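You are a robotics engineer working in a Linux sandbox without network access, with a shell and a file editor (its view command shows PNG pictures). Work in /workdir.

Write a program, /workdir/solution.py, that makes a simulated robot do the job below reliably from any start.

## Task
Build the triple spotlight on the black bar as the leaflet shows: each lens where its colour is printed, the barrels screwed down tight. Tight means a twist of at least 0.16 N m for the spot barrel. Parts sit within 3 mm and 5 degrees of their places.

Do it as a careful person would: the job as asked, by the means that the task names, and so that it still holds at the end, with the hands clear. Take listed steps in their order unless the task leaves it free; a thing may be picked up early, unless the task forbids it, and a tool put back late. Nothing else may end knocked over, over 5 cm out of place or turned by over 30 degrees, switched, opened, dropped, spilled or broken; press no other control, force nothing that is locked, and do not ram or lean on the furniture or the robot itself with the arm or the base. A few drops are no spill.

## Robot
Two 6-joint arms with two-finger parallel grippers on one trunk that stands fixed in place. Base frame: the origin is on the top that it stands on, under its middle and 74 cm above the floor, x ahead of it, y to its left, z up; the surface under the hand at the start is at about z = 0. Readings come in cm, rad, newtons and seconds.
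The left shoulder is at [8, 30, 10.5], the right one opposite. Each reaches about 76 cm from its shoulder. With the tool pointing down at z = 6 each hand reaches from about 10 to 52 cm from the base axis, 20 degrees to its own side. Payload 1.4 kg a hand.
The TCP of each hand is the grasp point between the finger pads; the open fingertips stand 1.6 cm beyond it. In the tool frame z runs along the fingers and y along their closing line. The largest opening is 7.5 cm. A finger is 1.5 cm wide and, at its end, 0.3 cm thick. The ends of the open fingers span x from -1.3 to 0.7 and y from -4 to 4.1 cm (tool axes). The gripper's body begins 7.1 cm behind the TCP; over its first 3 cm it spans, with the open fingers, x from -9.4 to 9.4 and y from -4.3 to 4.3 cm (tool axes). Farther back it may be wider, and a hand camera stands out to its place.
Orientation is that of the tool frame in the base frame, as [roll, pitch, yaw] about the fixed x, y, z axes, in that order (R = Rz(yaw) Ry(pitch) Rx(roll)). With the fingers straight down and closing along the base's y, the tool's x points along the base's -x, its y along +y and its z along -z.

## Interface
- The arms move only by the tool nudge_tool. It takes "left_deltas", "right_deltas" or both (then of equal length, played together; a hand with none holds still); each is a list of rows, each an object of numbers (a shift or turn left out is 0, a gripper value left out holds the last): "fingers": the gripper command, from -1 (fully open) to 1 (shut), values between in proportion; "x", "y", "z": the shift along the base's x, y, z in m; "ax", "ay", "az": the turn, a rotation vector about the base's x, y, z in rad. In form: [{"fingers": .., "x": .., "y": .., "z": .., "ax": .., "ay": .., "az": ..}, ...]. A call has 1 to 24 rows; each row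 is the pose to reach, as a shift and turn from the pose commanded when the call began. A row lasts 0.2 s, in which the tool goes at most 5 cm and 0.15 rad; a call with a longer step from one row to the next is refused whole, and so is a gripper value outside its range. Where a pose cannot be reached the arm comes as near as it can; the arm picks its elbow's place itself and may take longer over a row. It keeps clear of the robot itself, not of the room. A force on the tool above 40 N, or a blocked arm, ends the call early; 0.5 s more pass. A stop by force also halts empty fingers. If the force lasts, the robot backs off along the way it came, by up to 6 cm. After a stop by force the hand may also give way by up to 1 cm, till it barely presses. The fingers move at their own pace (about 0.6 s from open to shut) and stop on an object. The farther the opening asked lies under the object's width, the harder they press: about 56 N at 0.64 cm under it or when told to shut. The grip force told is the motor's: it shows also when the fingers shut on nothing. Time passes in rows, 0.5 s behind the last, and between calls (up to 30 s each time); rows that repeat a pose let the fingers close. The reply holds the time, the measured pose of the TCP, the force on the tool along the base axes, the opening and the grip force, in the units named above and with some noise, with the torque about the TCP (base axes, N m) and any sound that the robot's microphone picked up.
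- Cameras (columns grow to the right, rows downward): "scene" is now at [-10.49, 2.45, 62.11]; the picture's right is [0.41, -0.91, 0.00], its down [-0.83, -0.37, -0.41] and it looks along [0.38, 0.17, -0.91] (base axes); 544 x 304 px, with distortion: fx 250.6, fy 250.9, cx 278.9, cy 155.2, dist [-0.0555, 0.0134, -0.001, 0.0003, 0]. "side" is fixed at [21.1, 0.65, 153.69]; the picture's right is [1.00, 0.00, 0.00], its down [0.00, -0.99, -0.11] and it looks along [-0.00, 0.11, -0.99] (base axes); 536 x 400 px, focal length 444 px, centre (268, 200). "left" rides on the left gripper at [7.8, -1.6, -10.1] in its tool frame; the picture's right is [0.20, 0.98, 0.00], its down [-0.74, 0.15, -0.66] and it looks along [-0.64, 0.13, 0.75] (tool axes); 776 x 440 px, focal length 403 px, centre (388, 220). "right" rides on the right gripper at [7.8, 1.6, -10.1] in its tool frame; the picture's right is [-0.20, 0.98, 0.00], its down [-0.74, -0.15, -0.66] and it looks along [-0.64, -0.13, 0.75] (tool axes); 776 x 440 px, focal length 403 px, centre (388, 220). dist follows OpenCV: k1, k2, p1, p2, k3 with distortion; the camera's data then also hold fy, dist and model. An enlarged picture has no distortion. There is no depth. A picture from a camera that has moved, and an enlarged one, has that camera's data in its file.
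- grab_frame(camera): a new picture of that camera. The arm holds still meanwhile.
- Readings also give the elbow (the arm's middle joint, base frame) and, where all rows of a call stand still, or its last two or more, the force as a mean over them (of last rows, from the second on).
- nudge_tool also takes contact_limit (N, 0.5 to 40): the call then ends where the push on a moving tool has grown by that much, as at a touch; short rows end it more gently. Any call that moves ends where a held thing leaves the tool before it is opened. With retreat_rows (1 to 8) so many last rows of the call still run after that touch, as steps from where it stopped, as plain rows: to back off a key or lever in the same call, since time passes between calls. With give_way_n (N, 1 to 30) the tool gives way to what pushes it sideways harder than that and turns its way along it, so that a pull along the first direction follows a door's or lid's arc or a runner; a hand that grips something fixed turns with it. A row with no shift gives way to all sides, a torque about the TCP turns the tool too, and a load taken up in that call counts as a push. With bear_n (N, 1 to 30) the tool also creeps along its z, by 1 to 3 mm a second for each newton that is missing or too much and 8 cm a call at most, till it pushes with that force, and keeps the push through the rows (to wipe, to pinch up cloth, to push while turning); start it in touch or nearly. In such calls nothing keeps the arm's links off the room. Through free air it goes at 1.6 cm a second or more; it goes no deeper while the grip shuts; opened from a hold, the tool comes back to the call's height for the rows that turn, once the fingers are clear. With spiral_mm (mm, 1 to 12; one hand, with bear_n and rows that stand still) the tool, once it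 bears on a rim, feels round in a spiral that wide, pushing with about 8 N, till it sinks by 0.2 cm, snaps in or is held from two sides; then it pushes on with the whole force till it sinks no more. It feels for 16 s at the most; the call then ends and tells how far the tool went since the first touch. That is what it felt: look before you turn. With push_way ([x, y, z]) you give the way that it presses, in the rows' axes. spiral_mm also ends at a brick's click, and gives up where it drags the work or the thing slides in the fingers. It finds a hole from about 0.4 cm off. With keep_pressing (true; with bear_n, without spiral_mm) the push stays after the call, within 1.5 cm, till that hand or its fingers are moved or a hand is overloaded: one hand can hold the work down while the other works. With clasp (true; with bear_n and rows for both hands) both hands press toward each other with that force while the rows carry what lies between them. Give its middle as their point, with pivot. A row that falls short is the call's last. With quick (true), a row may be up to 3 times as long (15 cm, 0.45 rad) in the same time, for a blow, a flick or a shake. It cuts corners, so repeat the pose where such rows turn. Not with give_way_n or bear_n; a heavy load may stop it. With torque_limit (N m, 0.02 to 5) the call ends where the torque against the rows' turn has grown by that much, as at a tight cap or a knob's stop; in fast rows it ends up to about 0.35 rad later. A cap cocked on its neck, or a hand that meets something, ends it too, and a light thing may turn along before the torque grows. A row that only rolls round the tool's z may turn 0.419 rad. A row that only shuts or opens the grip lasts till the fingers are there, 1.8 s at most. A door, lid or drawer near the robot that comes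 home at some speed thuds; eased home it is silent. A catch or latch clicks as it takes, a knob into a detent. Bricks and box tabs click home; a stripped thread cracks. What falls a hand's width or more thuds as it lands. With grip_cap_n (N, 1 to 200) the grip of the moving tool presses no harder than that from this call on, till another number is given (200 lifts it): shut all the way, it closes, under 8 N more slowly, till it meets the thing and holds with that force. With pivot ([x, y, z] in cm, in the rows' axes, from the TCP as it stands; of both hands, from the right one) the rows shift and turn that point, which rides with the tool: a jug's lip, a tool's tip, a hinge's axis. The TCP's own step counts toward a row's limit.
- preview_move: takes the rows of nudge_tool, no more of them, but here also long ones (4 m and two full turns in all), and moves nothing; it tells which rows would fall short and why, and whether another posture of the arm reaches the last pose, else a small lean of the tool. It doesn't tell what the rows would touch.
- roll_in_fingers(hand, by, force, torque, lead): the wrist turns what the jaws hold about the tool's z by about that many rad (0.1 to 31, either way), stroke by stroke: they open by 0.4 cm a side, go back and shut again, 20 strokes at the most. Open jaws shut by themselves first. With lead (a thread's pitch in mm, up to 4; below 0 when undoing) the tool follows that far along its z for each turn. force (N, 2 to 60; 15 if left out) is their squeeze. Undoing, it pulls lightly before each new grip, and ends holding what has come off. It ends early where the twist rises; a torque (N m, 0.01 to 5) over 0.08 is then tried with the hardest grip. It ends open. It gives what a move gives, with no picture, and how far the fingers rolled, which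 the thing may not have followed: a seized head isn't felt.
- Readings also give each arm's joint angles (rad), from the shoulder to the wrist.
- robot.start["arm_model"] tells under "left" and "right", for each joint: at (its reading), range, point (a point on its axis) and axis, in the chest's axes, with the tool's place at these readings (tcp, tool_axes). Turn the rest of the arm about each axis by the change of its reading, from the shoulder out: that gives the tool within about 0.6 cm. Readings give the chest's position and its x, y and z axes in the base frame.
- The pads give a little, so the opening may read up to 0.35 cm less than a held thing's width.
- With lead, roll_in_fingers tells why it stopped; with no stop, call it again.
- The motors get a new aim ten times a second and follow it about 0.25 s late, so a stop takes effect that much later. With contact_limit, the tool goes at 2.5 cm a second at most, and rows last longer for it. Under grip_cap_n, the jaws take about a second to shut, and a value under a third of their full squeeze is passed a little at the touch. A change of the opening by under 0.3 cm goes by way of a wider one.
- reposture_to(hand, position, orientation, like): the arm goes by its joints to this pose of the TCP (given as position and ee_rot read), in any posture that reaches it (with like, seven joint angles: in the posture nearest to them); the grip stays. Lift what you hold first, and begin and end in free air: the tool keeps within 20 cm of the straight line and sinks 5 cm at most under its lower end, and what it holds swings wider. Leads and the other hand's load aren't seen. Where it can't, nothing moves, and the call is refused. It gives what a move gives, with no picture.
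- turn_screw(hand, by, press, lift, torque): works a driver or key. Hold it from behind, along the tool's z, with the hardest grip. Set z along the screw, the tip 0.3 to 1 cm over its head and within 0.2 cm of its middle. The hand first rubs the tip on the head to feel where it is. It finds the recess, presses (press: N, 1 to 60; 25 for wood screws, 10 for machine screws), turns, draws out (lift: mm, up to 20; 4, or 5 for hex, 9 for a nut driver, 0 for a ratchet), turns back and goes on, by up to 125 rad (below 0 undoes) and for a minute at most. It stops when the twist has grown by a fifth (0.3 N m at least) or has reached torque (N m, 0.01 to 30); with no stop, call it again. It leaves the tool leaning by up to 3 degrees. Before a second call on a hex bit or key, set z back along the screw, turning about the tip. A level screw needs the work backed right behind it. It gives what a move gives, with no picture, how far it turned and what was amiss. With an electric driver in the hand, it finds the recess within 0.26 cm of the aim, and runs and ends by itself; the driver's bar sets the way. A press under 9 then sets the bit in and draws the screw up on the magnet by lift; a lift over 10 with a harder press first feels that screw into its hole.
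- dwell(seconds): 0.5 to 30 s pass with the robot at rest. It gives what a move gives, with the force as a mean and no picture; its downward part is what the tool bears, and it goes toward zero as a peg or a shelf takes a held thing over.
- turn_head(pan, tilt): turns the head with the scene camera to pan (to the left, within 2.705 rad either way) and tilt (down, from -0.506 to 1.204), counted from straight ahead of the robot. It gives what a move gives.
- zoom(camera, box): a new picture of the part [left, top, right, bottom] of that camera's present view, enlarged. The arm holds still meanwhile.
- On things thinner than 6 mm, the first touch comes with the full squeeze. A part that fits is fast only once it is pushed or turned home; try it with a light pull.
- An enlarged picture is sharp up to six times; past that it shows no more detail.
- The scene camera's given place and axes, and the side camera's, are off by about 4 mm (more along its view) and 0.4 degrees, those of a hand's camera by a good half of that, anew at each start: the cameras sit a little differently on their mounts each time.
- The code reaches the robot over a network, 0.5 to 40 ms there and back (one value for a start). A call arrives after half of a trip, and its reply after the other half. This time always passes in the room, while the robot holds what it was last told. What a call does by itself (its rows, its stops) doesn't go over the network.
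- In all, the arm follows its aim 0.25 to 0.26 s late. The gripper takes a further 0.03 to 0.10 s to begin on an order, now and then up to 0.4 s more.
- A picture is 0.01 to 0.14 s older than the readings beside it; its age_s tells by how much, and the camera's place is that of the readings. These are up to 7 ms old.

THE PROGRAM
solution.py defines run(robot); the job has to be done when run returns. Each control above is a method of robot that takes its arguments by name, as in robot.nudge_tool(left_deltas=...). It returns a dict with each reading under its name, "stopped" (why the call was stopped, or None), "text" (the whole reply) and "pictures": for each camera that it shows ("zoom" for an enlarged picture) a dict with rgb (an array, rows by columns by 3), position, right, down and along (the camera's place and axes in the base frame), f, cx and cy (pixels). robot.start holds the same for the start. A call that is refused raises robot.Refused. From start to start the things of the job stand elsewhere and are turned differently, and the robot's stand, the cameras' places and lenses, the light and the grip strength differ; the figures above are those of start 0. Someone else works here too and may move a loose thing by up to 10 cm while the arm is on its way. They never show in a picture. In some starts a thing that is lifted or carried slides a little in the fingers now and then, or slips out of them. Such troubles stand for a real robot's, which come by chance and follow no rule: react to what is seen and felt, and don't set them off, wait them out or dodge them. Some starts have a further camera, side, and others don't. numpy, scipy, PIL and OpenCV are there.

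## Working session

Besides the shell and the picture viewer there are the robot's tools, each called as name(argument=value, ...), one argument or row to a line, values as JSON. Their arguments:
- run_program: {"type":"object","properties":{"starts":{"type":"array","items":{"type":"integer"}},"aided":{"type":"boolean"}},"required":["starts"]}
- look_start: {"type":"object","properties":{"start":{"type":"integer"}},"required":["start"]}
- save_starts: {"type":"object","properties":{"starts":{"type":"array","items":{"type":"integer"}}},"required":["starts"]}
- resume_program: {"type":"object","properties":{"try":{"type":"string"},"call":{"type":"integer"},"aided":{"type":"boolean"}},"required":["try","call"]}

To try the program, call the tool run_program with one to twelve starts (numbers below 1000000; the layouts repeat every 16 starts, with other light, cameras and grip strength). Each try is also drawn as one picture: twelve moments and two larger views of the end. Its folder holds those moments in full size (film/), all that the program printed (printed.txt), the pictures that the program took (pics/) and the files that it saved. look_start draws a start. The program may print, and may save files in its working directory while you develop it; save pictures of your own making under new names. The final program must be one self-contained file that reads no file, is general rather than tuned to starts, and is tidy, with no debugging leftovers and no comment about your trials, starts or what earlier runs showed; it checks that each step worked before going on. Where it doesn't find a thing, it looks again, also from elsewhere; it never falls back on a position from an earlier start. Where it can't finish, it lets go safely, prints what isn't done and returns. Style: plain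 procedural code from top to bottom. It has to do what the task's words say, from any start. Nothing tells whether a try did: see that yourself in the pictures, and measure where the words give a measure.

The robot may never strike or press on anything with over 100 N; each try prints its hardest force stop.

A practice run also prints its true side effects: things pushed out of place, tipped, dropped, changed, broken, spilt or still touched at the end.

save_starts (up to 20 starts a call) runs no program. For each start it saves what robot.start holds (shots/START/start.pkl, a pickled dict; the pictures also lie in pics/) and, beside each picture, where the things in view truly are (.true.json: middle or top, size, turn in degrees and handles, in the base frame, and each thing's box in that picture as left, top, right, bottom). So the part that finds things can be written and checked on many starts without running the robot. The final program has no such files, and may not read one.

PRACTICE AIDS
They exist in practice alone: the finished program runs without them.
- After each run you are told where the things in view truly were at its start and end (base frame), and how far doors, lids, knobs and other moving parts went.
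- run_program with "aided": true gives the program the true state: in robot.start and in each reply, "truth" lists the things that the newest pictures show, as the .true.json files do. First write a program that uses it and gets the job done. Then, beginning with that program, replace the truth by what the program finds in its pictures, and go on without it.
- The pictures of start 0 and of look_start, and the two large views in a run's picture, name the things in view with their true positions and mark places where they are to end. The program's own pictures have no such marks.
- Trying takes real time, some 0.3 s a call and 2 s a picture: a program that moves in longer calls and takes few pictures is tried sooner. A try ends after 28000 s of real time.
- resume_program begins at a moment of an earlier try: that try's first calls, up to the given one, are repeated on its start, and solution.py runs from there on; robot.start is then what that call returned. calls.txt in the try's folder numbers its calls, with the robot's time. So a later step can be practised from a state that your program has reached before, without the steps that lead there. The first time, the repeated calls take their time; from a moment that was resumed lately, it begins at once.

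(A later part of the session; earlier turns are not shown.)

View /workdir/pics/m_side0.png

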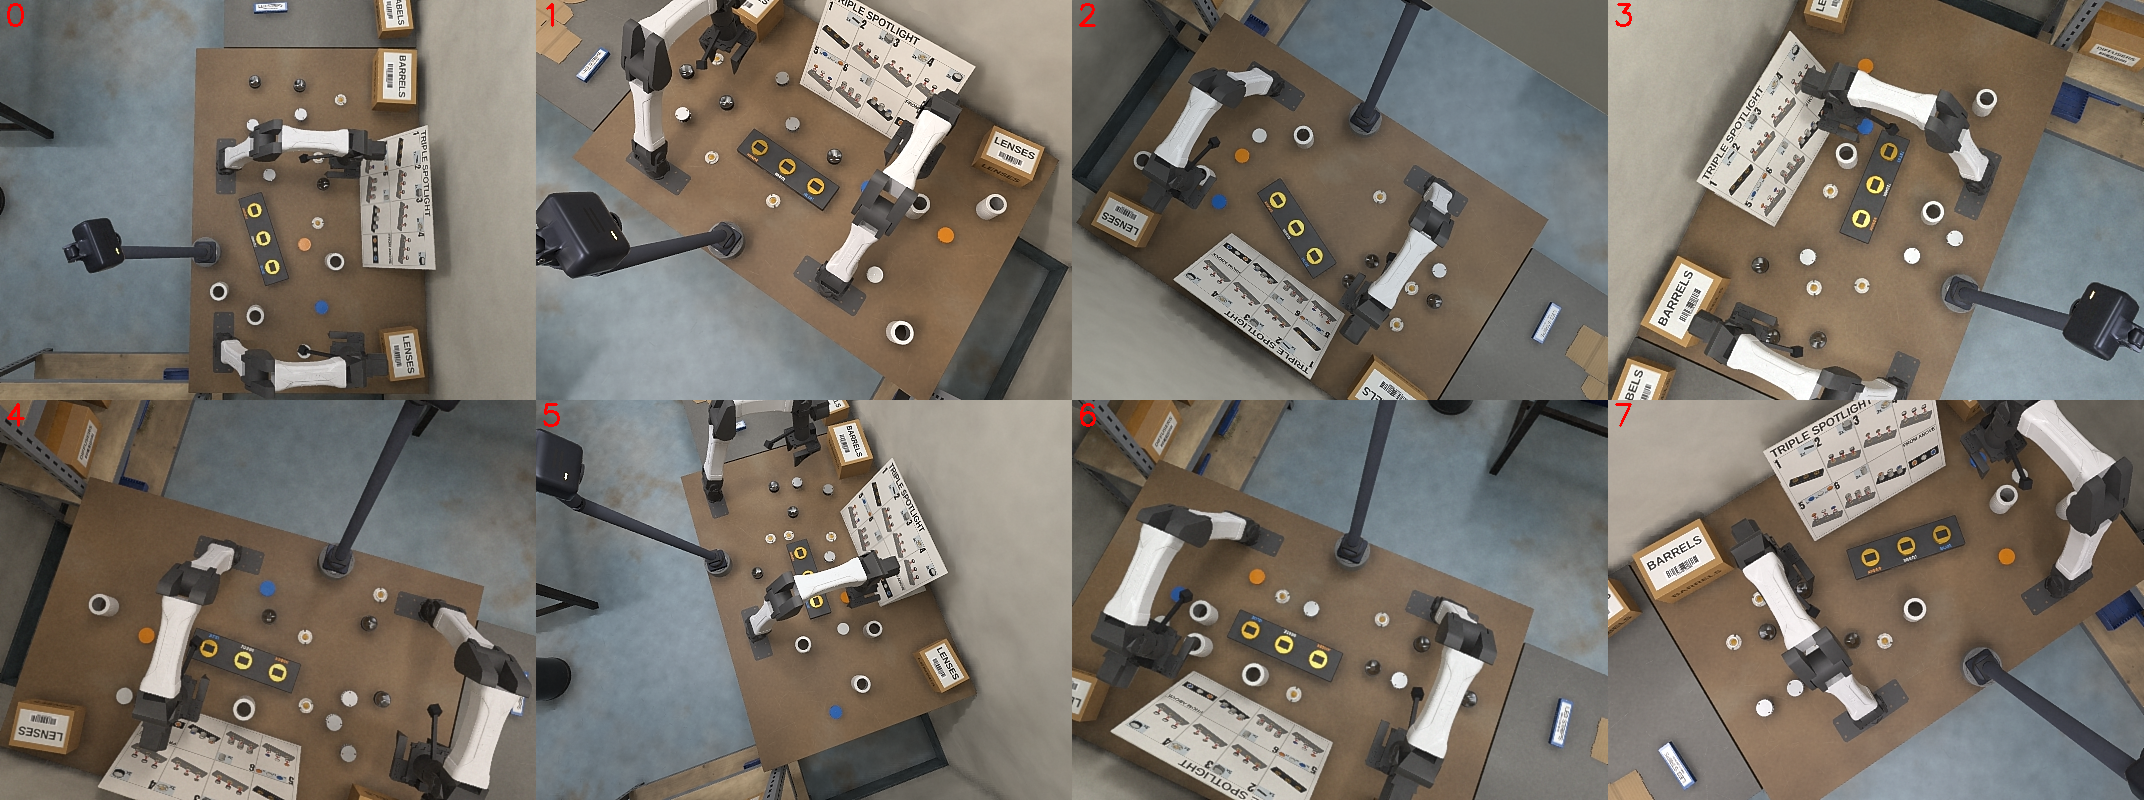

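View /workdir/pics/m_scene.png

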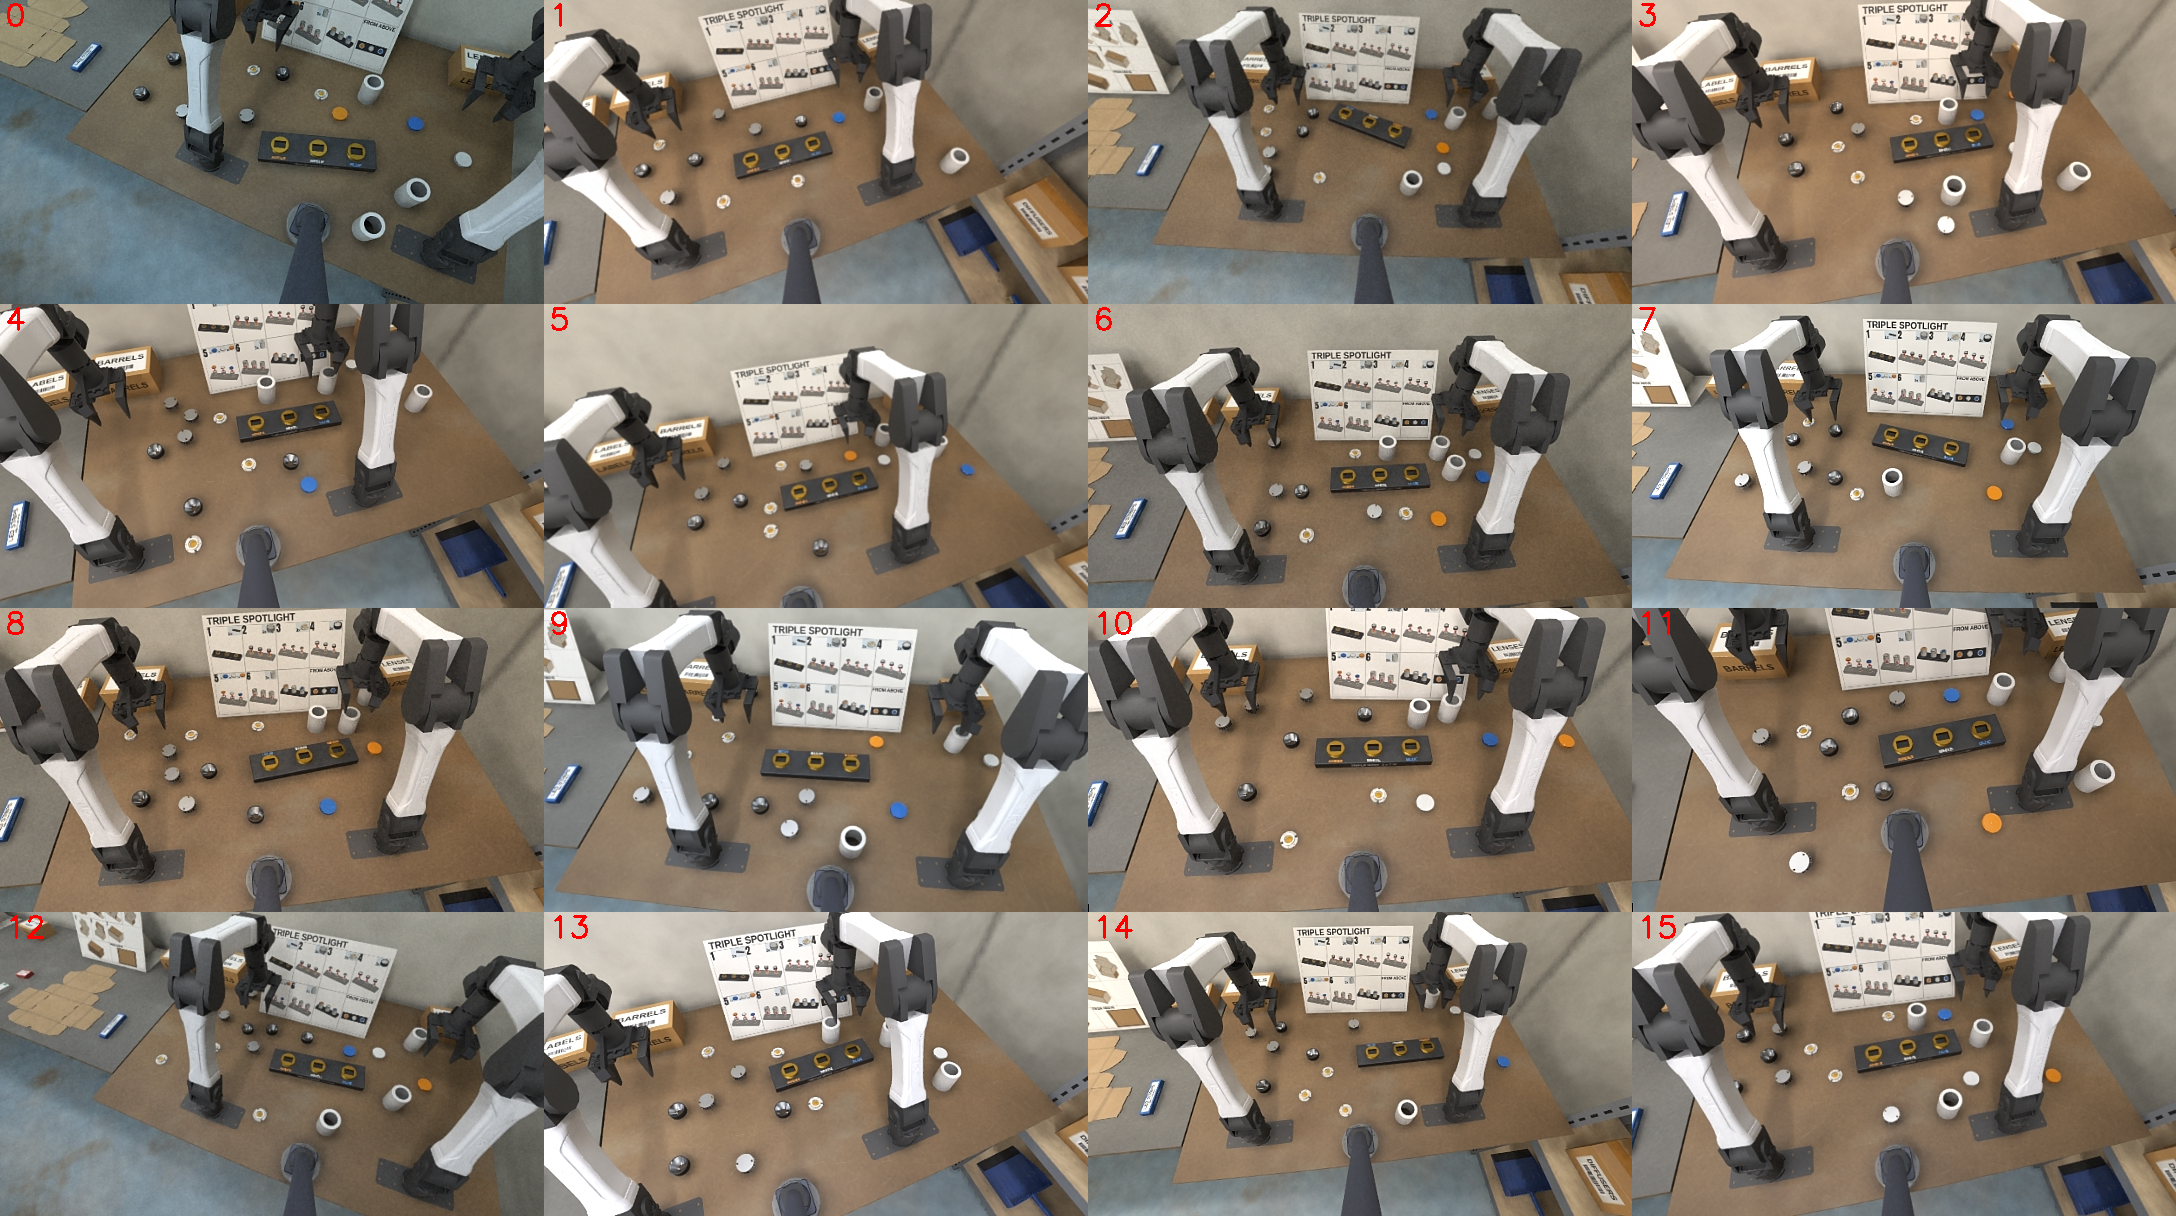

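```bash
cd /workdir; cat > solution.py <<'EOF'
import numpy as np
def proj(p,P):
    d=np.array(P)-p['position']
    z=d@p['along']
    return p['cx']+p['f']*(d@p['right'])/z, p['cy']+p['f']*(d@p['down'])/z
def run(robot):
    print(robot.start['truth'])
    r=robot.turn_head(pan=0.05,tilt=0.75)
    print(r['text'], r['pictures'].keys())
    p=robot.grab_frame(camera='scene')['pictures']['scene']
    u,v=proj(p,[60,6,15])
    print(u,v)
    r=robot.zoom(camera='scene',box=[int(u-80),int(v-60),int(u+80),int(v+60)])
    print(r['text'],{k:(x if k!='rgb' else x.shape) for k,x in r['pictures']['zoom'].items()})
    for du,dv in [(-40,-20),(40,-20),(-40,25),(40,25)]:
        robot.zoom(camera='scene',box=[int(u+du-45),int(v+dv-28),int(u+du+45),int(v+dv+28)])
    r=robot.turn_head(pan=0.05,tilt=1.0)
    r=robot.grab_frame(camera='scene')
    p=r['pictures']['scene']
    for t in r['truth']['things'] if isinstance(r['truth'],dict) else r['truth']:
        if 'box' in t:
            b=t['box']; u=(b[0]+b[2])/2; v=(b[1]+b[3])/2
            w=max(b[2]-b[0],b[3]-b[1])*0.6+10
            print(t)
            robot.zoom(camera='scene',box=[int(u-w),int(v-w*0.7),int(u+w),int(v+w*0.7)])
EOF
```

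```text
(no output)
```

run_program(
  starts=[9],
  aided=true,
)

```text
start 9: the program ran to its end; ended at 3 s after 9 calls; force stops 0; side effects: none; picture: runs/002_start9/film.png
truly, at the start (base frame, cm): ceiling bar middle [33.2, 6.1, 1.7], turned 90.0 degrees; heat sink middle [13.3, 10.8, 1.8], turned -142.0 degrees; led module middle [42.4, 35.0, 0.6], turned -67.0 degrees; reflector cup middle [19.3, 19.5, 1.2], turned 18.0 degrees; amber lens middle [43.7, -11.9, 0.6], turned -137.0 degrees; heat sink middle [19.4, 52.1, 1.8], turned 160.0 degrees; led module middle [34.3, 46.4, 0.6], turned 169.0 degrees; reflector cup middle [19.3, 33.3, 1.2], turned -142.0 degrees; white lens middle [39.3, -46.7, 0.6], turned -99.0 degrees; heat sink middle [22.4, 7.5, 1.8], turned 4.0 degrees; led module middle [51.2, 41.2, 0.6], turned -107.0 degrees; reflector cup middle [63.0, 32.1, 1.2], turned 144.0 degrees; blue lens middle [20.9, -16.8, 0.6], turned 111.0 degrees; spot barrel middle [10.6, -4.4, 3.5], turned 28.0 degrees; spot barrel middle [44.6, -36.3, 3.5], turned -141.0 degrees; spot barrel middle [20.6, -41.0, 3.5], turned -60.0 degrees
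truly, at the end (base frame, cm): ceiling bar middle [33.2, 6.1, 1.7], turned 90.0 degrees; heat sink middle [13.3, 10.8, 1.8], turned -142.0 degrees; led module middle [42.4, 35.0, 0.6], turned -67.0 degrees; reflector cup middle [19.3, 19.5, 1.2], turned 18.0 degrees; amber lens middle [43.7, -11.9, 0.6], turned -137.0 degrees; heat sink middle [19.4, 52.1, 1.8], turned 160.0 degrees; led module middle [34.3, 46.4, 0.6], turned 169.0 degrees; reflector cup middle [19.3, 33.3, 1.2], turned -142.0 degrees; white lens middle [39.3, -46.7, 0.6], turned -99.0 degrees; heat sink middle [22.4, 7.5, 1.8], turned 4.0 degrees; led module middle [51.2, 41.2, 0.6], turned -107.0 degrees; reflector cup middle [63.0, 32.1, 1.2], turned 144.0 degrees; blue lens middle [20.9, -16.8, 0.6], turned 111.0 degrees; spot barrel middle [10.6, -4.4, 3.5], turned 28.0 degrees; spot barrel middle [44.6, -36.3, 3.5], turned -141.0 degrees; spot barrel middle [20.6, -41.0, 3.5], turned -60.0 degrees
{'name': 'heat sink', 'centre': [19.4, 52.1, 1.8], 'size': [4.2, 4.2, 3.6], 'yaw': 160.0, 'tilt': 0, 'foot_top_z': [0.0, 3.6]}, {'name': 'led module', 'centre': [34.3, 46.4, 0.6], 'size': [4.0, 4.0, 1.2], 'yaw': 169.0, 'tilt': 0, 'foot_top_z': [0.0, 1.2]}, {'name': 'reflector cup', 'centre': [19.3, 33.3, 1.2], 'size': [4.4, 4.4, 2.3], 'yaw': -142.0, 'tilt': 0, 'foot_top_z': [0.0, 2.3]}, {'name': 'white lens', 'centre': [39.3, -46.7, 0.6], 'size': [4.4, 4.4, 1.2], 'yaw': -99.0, 'tilt': 0, 'foot_top_z': [0.0, 1.2]}, {'name': 'heat sink', 'centre': [22.4, 7.5, 1.8], 'size': [4.2, 4.2, 3.6], 'yaw': 4.0, 'tilt': 0, 'foot_top_z': [0.0, 3.6]}, {'name': 'led module', 'centre': [51.2, 41.2, 0.6], 'size': [4.0, 4.0, 1.2], 'yaw': -107.0, 'tilt': 0, 'foot_top_z': [0.0, 1.2]}, {'name': 'reflector cup', 'centre':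 [63.0, 32.1, 1.2], 'size': [4.4, 4.4, 2.3], 'yaw': 144.0, 'tilt': 0, 'foot_top_z': [0.0, 2.3]}, {'name': 'blue lens', 'centre': [20.9, -16.8, 0.6], 'size': [4.4, 4.4, 1.2], 'yaw': 111.0, 'tilt': 0, 'foot_top_z': [0.0, 1.2]}, {'name': 'spot barrel', 'centre': [10.6, -4.4, 3.5], 'size': [5.6, 5.6, 7.0], 'yaw': 28.0, 'tilt': 0, 'foot_top_z': [0.0, 7.0]}, {'name': 'spot barrel', 'centre': [44.6, -36.3, 3.5], 'size': [5.6, 5.6, 7.0], 'yaw': -141.0, 'tilt': 0, 'foot_top_z': [0.0, 7.0]}, {'name': 'spot barrel', 'centre': [20.6, -41.0, 3.5], 'size': [5.6, 5.6, 7.0], 'yaw': -60.0, 'tilt': 0, 'foot_top_z': [0.0, 7.0]}]
time: 1.2
left_position: [40.09, 29.19, 11.76]
left_ee_rot: [-3.12, 0.007, -3.136]
left_force: [0.2, 0.1, 0.1]
left_wrist_torque: [0.01, 0.04, 0.01]
left_grip_width: 7.49
left_gripper_force: 0.1
left_joint angles: [0.012, 0.435, 0.0, 1.321, 1.377, 1.55, 0.017]
left_elbow: [19.11, 29.8, 34.39]
right_position: [40.0, -29.29, 12.33]
right_ee_rot: [3.124, -0.002, 3.133]
right_force: [-0.6, -0.3, 0.5]
right_wrist_torque: [0.03, -0.01, 0.02]
right_grip_width: 7.49
right_gripper_force: 0.0
right_joint angles: [0.01, 0.442, 0.0, 1.29, 1.412, 1.553, 0.019]
right_elbow: [19.32, -29.9, 34.42]
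chest position: [-0.01, -0.03, 10.51]
chest axes: [[1.0, 0.0, 0.0], [0.0, 1.0, 0.0], [0.0, 0.0, 1.0]]
head pan, tilt: [0.052, 0.749] dict_keys([])
272.58188699088294 125.71211458033032
2.54 times; it has an f, cx and cy of its own {'position': array([-7.62,  0.44, 65.02]), 'right': array([ 0.0519, -0.9987,  0.    ]), 'down': array([-0.6799, -0.0353, -0.7325]), 'along': array([ 0.7315,  0.038 , -0.6808]), 'f': 656.6, 'cx': 289.9, 'cy': 231.1, 'age_s': 0.05, 'rgb': (307, 544, 3)}
```

```bash
cd /workdir; ls -R runs/002_start9; cat runs/002_start9/calls.txt; tail -5 runs/002_start9/printed.txt | cut -c1-600
```

```text
runs/002_start9:
calls.txt
film
film.png
pics
printed.txt
solution.py

runs/002_start9/film:
00_0s.png
01_0s.png
02_1s.png
03_1s.png
04_1s.png
05_1s.png
06_3s.png
07_3s.png
08_3s.png
09_3s.png
10_3s.png
11_3s.png

runs/002_start9/pics:
000_left.json
000_left.png
000_right.json
000_right.png
000_scene.json
000_scene.png
000_side.json
000_side.png
002_scene.json
002_scene.png
003_zoom.json
003_zoom.png
004_zoom.json
004_zoom.png
005_zoom.json
005_zoom.png
006_zoom.json
006_zoom.png
007_zoom.json
007_zoom.png
009_scene.json
009_scene.png
1 1.2 s turn_head
2 1.2 s grab_frame
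3 1.3 s zoom
4 1.3 s zoom
5 1.4 s zoom
6 1.4 s zoom
7 1.4 s zoom
8 2.7 s turn_head
9 2.7 s grab_frame
chest position: [-0.01, -0.03, 10.51]
chest axes: [[1.0, 0.0, 0.0], [0.0, 1.0, 0.0], [0.0, 0.0, 1.0]]
head pan, tilt: [0.052, 0.749] dict_keys([])
272.58188699088294 125.71211458033032
2.54 times; it has an f, cx and cy of its own {'position': array([-7.62,  0.44, 65.02]), 'right': array([ 0.0519, -0.9987,  0.    ]), 'down': array([-0.6799, -0.0353, -0.7325]), 'along': array([ 0.7315,  0.038 , -0.6808]), 'f': 656.6, 'cx': 289.9, 'cy': 231.1, 'age_s': 0.05, 'rgb': (307, 544, 3)}
```

View /workdir/runs/002_start9/film.png

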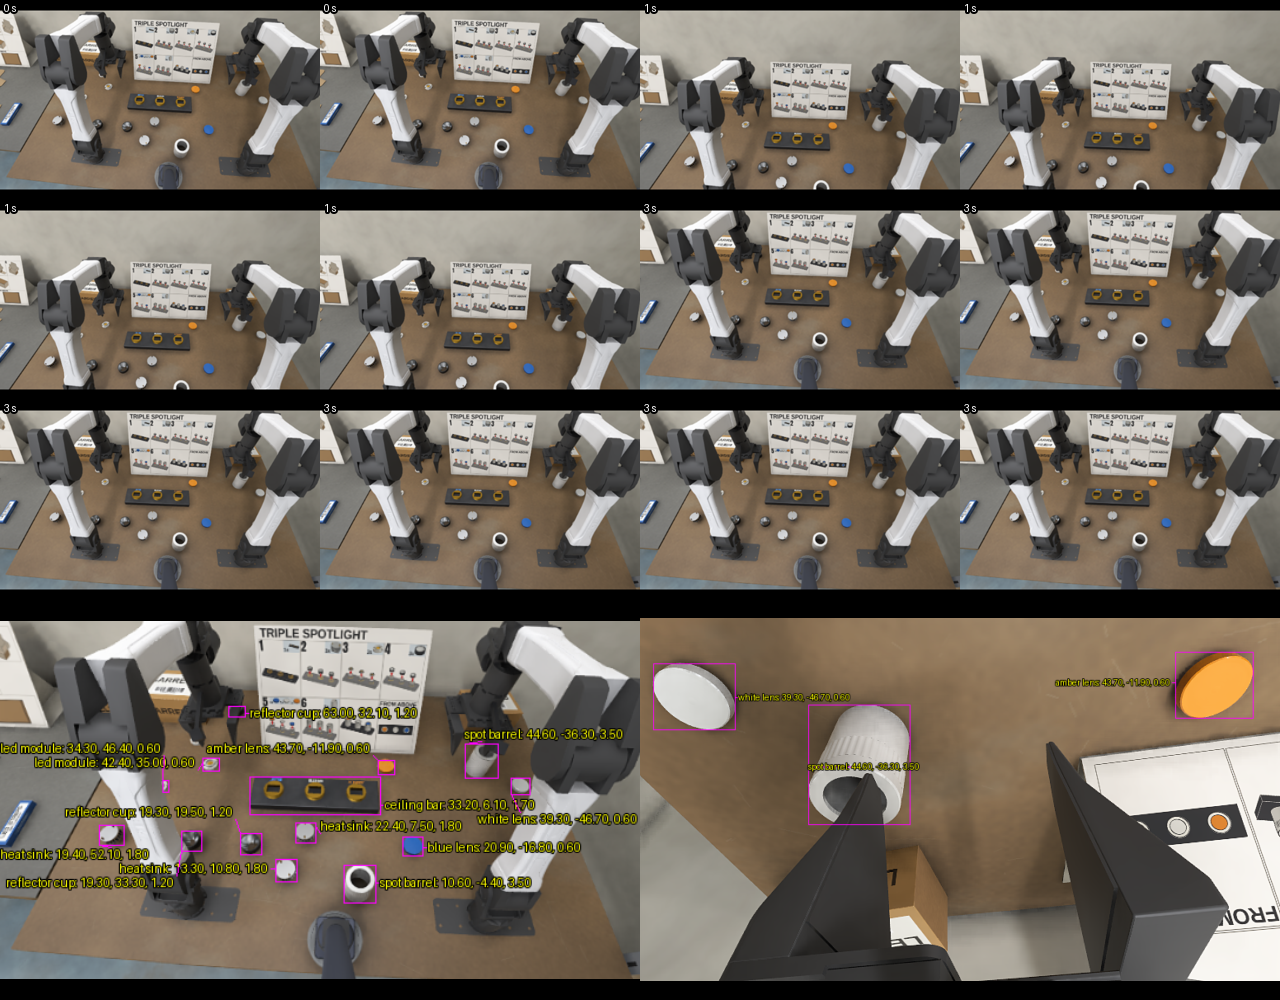

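```bash
cd /workdir; cat > mont.py <<'EOF'
import sys,cv2,numpy as np,os
def mont(files,out,cols=3,w=None,label=True):
    ims=[cv2.imread(f) if isinstance(f,str) else f for f in files]
    if w: ims=[cv2.resize(i,(w,int(i.shape[0]*w/i.shape[1])),interpolation=cv2.INTER_AREA if w<i.shape[1] else cv2.INTER_CUBIC) for i in ims]
    H=max(i.shape[0] for i in ims); W=max(i.shape[1] for i in ims)
    rows=(len(ims)+cols-1)//cols
    M=np.zeros((rows*H,cols*W,3),np.uint8)
    for k,i in enumerate(ims):
        i=i.copy()
        if label and isinstance(files[k],str): cv2.putText(i,os.path.basename(files[k])[:-4],(3,14),0,0.5,(0,255,255),1)
        M[k//cols*H:k//cols*H+i.shape[0],k%cols*W:k%cols*W+i.shape[1]]=i
    cv2.imwrite(out,M)
if __name__=='__main__':
    mont(sys.argv[4:],sys.argv[1],int(sys.argv[2]),int(sys.argv[3]) or None)
EOF
python3 mont.py pics/a.png 2 900 runs/002_start9/pics/00[4567]_zoom.png
```

```text
(no output)
```

View /workdir/pics/a.png

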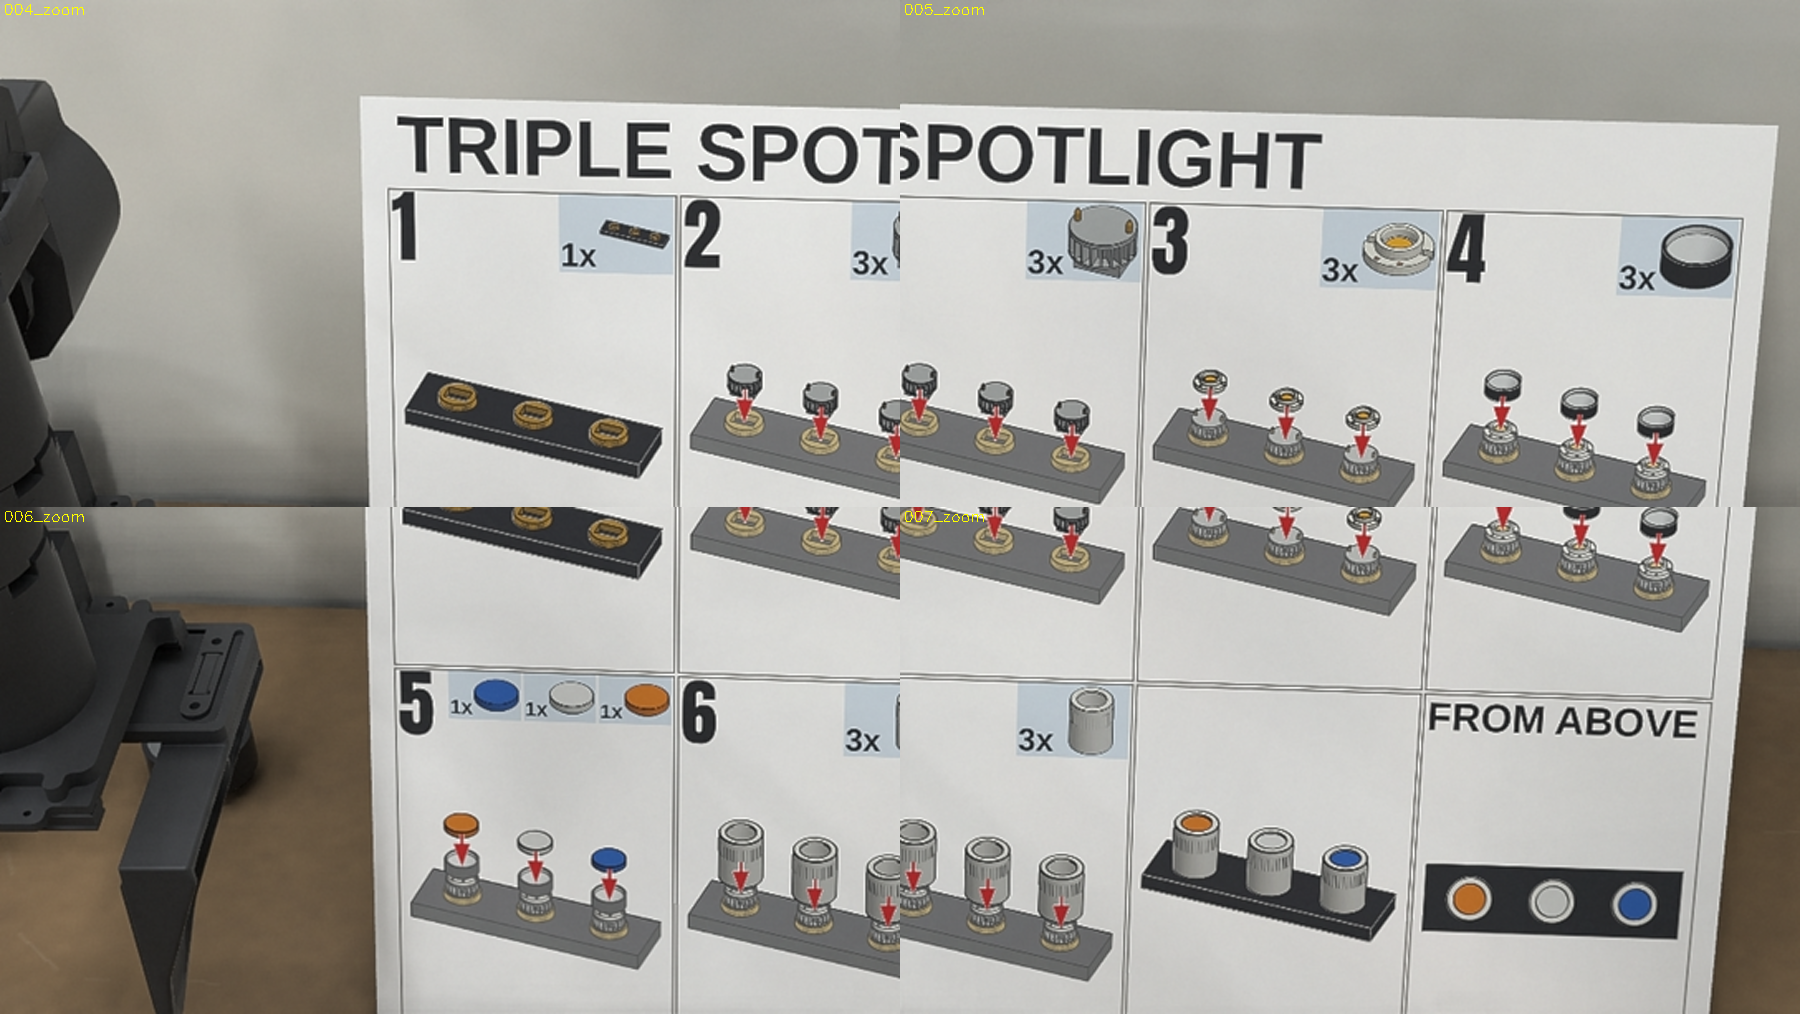

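```bash
cd /workdir; cat > solution.py <<'EOF'
import numpy as np, cv2
def proj(p,P):
    d=np.array(P)-p['position']
    z=d@p['along']
    x,y=(d@p['right'])/z,(d@p['down'])/z
    if 'dist' in p:
        r2=x*x+y*y; k=1+p['dist'][0]*r2+p['dist'][1]*r2*r2; x*=k;y*=k
    return p['cx']+p['f']*x, p['cy']+p['f']*y
def run(robot):
    T=robot.start['truth']
    r=robot.turn_head(pan=0.05,tilt=1.0)
    r=robot.grab_frame(camera='scene')
    print(r['text'])
    p=r['pictures']['scene']
    for P in [(33.2,6.1,3),(33.2,-3.9,3),(33.2,16.1,3),(13.3,10.8,1.8),(22.4,7.5,1.8),(19.3,19.5,1.2),(20.9,-16.8,.6),(10.6,-4.4,3.5)]:
        u,v=proj(p,P)
        r=robot.zoom(camera='scene',box=[int(u-35),int(v-20),int(u+35),int(v+20)])
        print(r['text'])
    def mv(d,n=8):
        r=robot.nudge_tool(left_deltas=[dict(x=d[0]*k/n/100,y=d[1]*k/n/100,z=d[2]*k/n/100) for k in range(1,n+1)])
        print(r['text'],r['pictures'].keys())
        return r
    def zm(P,w=70):
        p=robot.grab_frame(camera='left')['pictures']['left']
        u,v=proj(p,P)
        w=100
        u=np.clip(u,w,776-w); v=np.clip(v,w*.57,440-w*.57)
        r=robot.zoom(camera='left',box=[int(u-w),int(v-w*.57),int(u+w),int(v+w*.57)])
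        print(r['text'])
    zm((42.4,35,.6))
    mv((-3,5,-4))
    zm((42.4,35,.6))
    mv((0,0,6))
    mv((-10,-28,0))
    zm((33.2,6.1,3))
    mv((-8,0,-4))
    zm((33.2,6.1,3))
    zm((22.4,7.5,3))
    mv((-7,0,0))
    zm((22.4,7.5,3))
    mv((0,12,0))
    zm((19.3,19.5,1))
EOF
```

```text
(no output)
```

run_program(
  starts=[9],
  aided=true,
)

```text
start 9: the program ran to its end; ended at 15 s after 30 calls; force stops 0; side effects: none; picture: runs/003_start9/film.png
truly, at the start (base frame, cm): ceiling bar middle [33.2, 6.1, 1.7], turned 90.0 degrees; heat sink middle [13.3, 10.8, 1.8], turned -142.0 degrees; led module middle [42.4, 35.0, 0.6], turned -67.0 degrees; reflector cup middle [19.3, 19.5, 1.2], turned 18.0 degrees; amber lens middle [43.7, -11.9, 0.6], turned -137.0 degrees; heat sink middle [19.4, 52.1, 1.8], turned 160.0 degrees; led module middle [34.3, 46.4, 0.6], turned 169.0 degrees; reflector cup middle [19.3, 33.3, 1.2], turned -142.0 degrees; white lens middle [39.3, -46.7, 0.6], turned -99.0 degrees; heat sink middle [22.4, 7.5, 1.8], turned 4.0 degrees; led module middle [51.2, 41.2, 0.6], turned -107.0 degrees; reflector cup middle [63.0, 32.1, 1.2], turned 144.0 degrees; blue lens middle [20.9, -16.8, 0.6], turned 111.0 degrees; spot barrel middle [10.6, -4.4, 3.5], turned 28.0 degrees; spot barrel middle [44.6, -36.3, 3.5], turned -141.0 degrees; spot barrel middle [20.6, -41.0, 3.5], turned -60.0 degrees
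truly, at the end (base frame, cm): ceiling bar middle [33.2, 6.1, 1.7], turned 90.0 degrees; heat sink middle [13.3, 10.8, 1.8], turned -142.0 degrees; reflector cup middle [19.3, 19.5, 1.2], turned 18.0 degrees; amber lens middle [43.7, -11.9, 0.6], turned -137.0 degrees; heat sink middle [19.4, 52.1, 1.8], turned 160.0 degrees; led module middle [34.3, 46.4, 0.6], turned 169.0 degrees; reflector cup middle [19.3, 33.3, 1.2], turned -142.0 degrees; white lens middle [39.3, -46.7, 0.6], turned -99.0 degrees; heat sink middle [22.4, 7.5, 1.8], turned 4.0 degrees; led module middle [51.2, 41.2, 0.6], turned -107.0 degrees; reflector cup middle [63.0, 32.1, 1.2], turned 144.0 degrees; blue lens middle [20.9, -16.8, 0.6], turned 111.0 degrees; spot barrel middle [10.6, -4.4, 3.5], turned 28.0 degrees; spot barrel middle [44.6, -36.3, 3.5], turned -141.0 degrees; spot barrel middle [20.6, -41.0, 3.5], turned -60.0 degrees; supply carton middle [64.5, -42.5, 3.5], turned -83.0 degrees
orce: [2.7, -2.8, 0.7]
left_wrist_torque: [0.06, 0.1, -0.04]
left_grip_width: 7.49
left_gripper_force: 0.0
left_joint angles: [0.923, 0.099, 0.0, 1.841, 1.222, 1.546, 0.918]
left_elbow: [8.81, 26.29, 36.8]
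right_position: [40.0, -29.29, 12.33]
right_ee_rot: [3.124, -0.002, 3.133]
right_force: [-1.1, 0.3, -0.1]
right_wrist_torque: [0.01, -0.01, -0.04]
right_grip_width: 7.49
right_gripper_force: 0.1
right_joint angles: [0.01, 0.442, 0.0, 1.29, 1.412, 1.553, 0.019]
right_elbow: [19.32, -29.9, 34.42]
left joints allow a turn about the tool's z of: [3.142, -1.047]
chest position: [-0.01, -0.03, 10.51]
chest axes: [[1.0, 0.0, 0.0], [0.0, 1.0, 0.0], [0.0, 0.0, 1.0]]
head pan, tilt: [0.051, 0.998] dict_keys([])
3.86 times; it has an f, cx and cy of its own
3.86 times; it has an f, cx and cy of its own
time: 12.7
left_position: [11.92, 6.34, 9.75]
left_ee_rot: [-3.14, -0.021, 3.135]
left_force: [2.0, -1.9, 1.6]
left_wrist_torque: [0.03, 0.06, -0.05]
left_grip_width: 7.49
left_gripper_force: 0.0
left_joint angles: [1.148, -0.038, 0.0, 1.976, 1.211, 1.552, 1.141]
left_elbow: [6.39, 29.1, 36.9]
right_position: [40.0, -29.29, 12.33]
right_ee_rot: [3.124, -0.002, 3.133]
right_force: [0.5, -1.1, -0.7]
right_wrist_torque: [0.0, 0.04, 0.06]
right_grip_width: 7.49
right_gripper_force: 0.0
right_joint angles: [0.01, 0.442, 0.0, 1.29, 1.412, 1.553, 0.019]
right_elbow: [19.32, -29.9, 34.42]
left joints allow a turn about the tool's z of: [3.491, -0.873]
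chest position: [-0.01, -0.03, 10.51]
chest axes: [[1.0, 0.0, 0.0], [0.0, 1.0, 0.0], [0.0, 0.0, 1.0]]
head pan, tilt: [0.051, 0.998] dict_keys([])
3.86 times; it has an f, cx and cy of its own
time: 15.0
left_position: [12.34, 17.22, 9.89]
left_ee_rot: [-3.094, 0.018, -3.121]
left_force: [0.2, -1.6, 0.1]
left_wrist_torque: [-0.1, -0.02, 0.05]
left_grip_width: 7.49
left_gripper_force: 0.0
left_joint angles: [0.852, -0.461, 0.0, 2.279, 1.276, 1.555, 0.873]
left_elbow: [-0.38, 37.31, 34.2]
right_position: [40.0, -29.29, 12.33]
right_ee_rot: [3.124, -0.002, 3.133]
right_force: [0.5, -0.7, 0.5]
right_wrist_torque: [-0.01, -0.02, 0.0]
right_grip_width: 7.49
right_gripper_force: 0.0
right_joint angles: [0.01, 0.442, 0.0, 1.29, 1.412, 1.553, 0.019]
right_elbow: [19.32, -29.9, 34.42]
left joints allow a turn about the tool's z of: [3.142, -0.873]
chest position: [-0.01, -0.03, 10.51]
chest axes: [[1.0, 0.0, 0.0], [0.0, 1.0, 0.0], [0.0, 0.0, 1.0]]
head pan, tilt: [0.051, 0.998] dict_keys([])
3.86 times; it has an f, cx and cy of its own
```

```bash
cd /workdir; ls runs/003_start9/pics/*.png; python3 mont.py pics/a.png 3 640 runs/003_start9/pics/0{03,04,05,06,07,08,09,10}_zoom.png;  python3 mont.py pics/b.png 3 640 $(ls runs/003_start9/pics/*.png | tail -14)
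```

```text
runs/003_start9/pics/000_left.png
runs/003_start9/pics/000_right.png
runs/003_start9/pics/000_scene.png
runs/003_start9/pics/000_side.png
runs/003_start9/pics/002_scene.png
runs/003_start9/pics/003_zoom.png
runs/003_start9/pics/004_zoom.png
runs/003_start9/pics/005_zoom.png
runs/003_start9/pics/006_zoom.png
runs/003_start9/pics/007_zoom.png
runs/003_start9/pics/008_zoom.png
runs/003_start9/pics/009_zoom.png
runs/003_start9/pics/010_zoom.png
runs/003_start9/pics/011_left.png
runs/003_start9/pics/012_zoom.png
runs/003_start9/pics/014_left.png
runs/003_start9/pics/015_zoom.png
runs/003_start9/pics/019_left.png
runs/003_start9/pics/020_zoom.png
runs/003_start9/pics/022_left.png
runs/003_start9/pics/023_zoom.png
runs/003_start9/pics/024_left.png
runs/003_start9/pics/025_zoom.png
runs/003_start9/pics/027_left.png
runs/003_start9/pics/028_zoom.png
runs/003_start9/pics/031_left.png
runs/003_start9/pics/032_zoom.png
```

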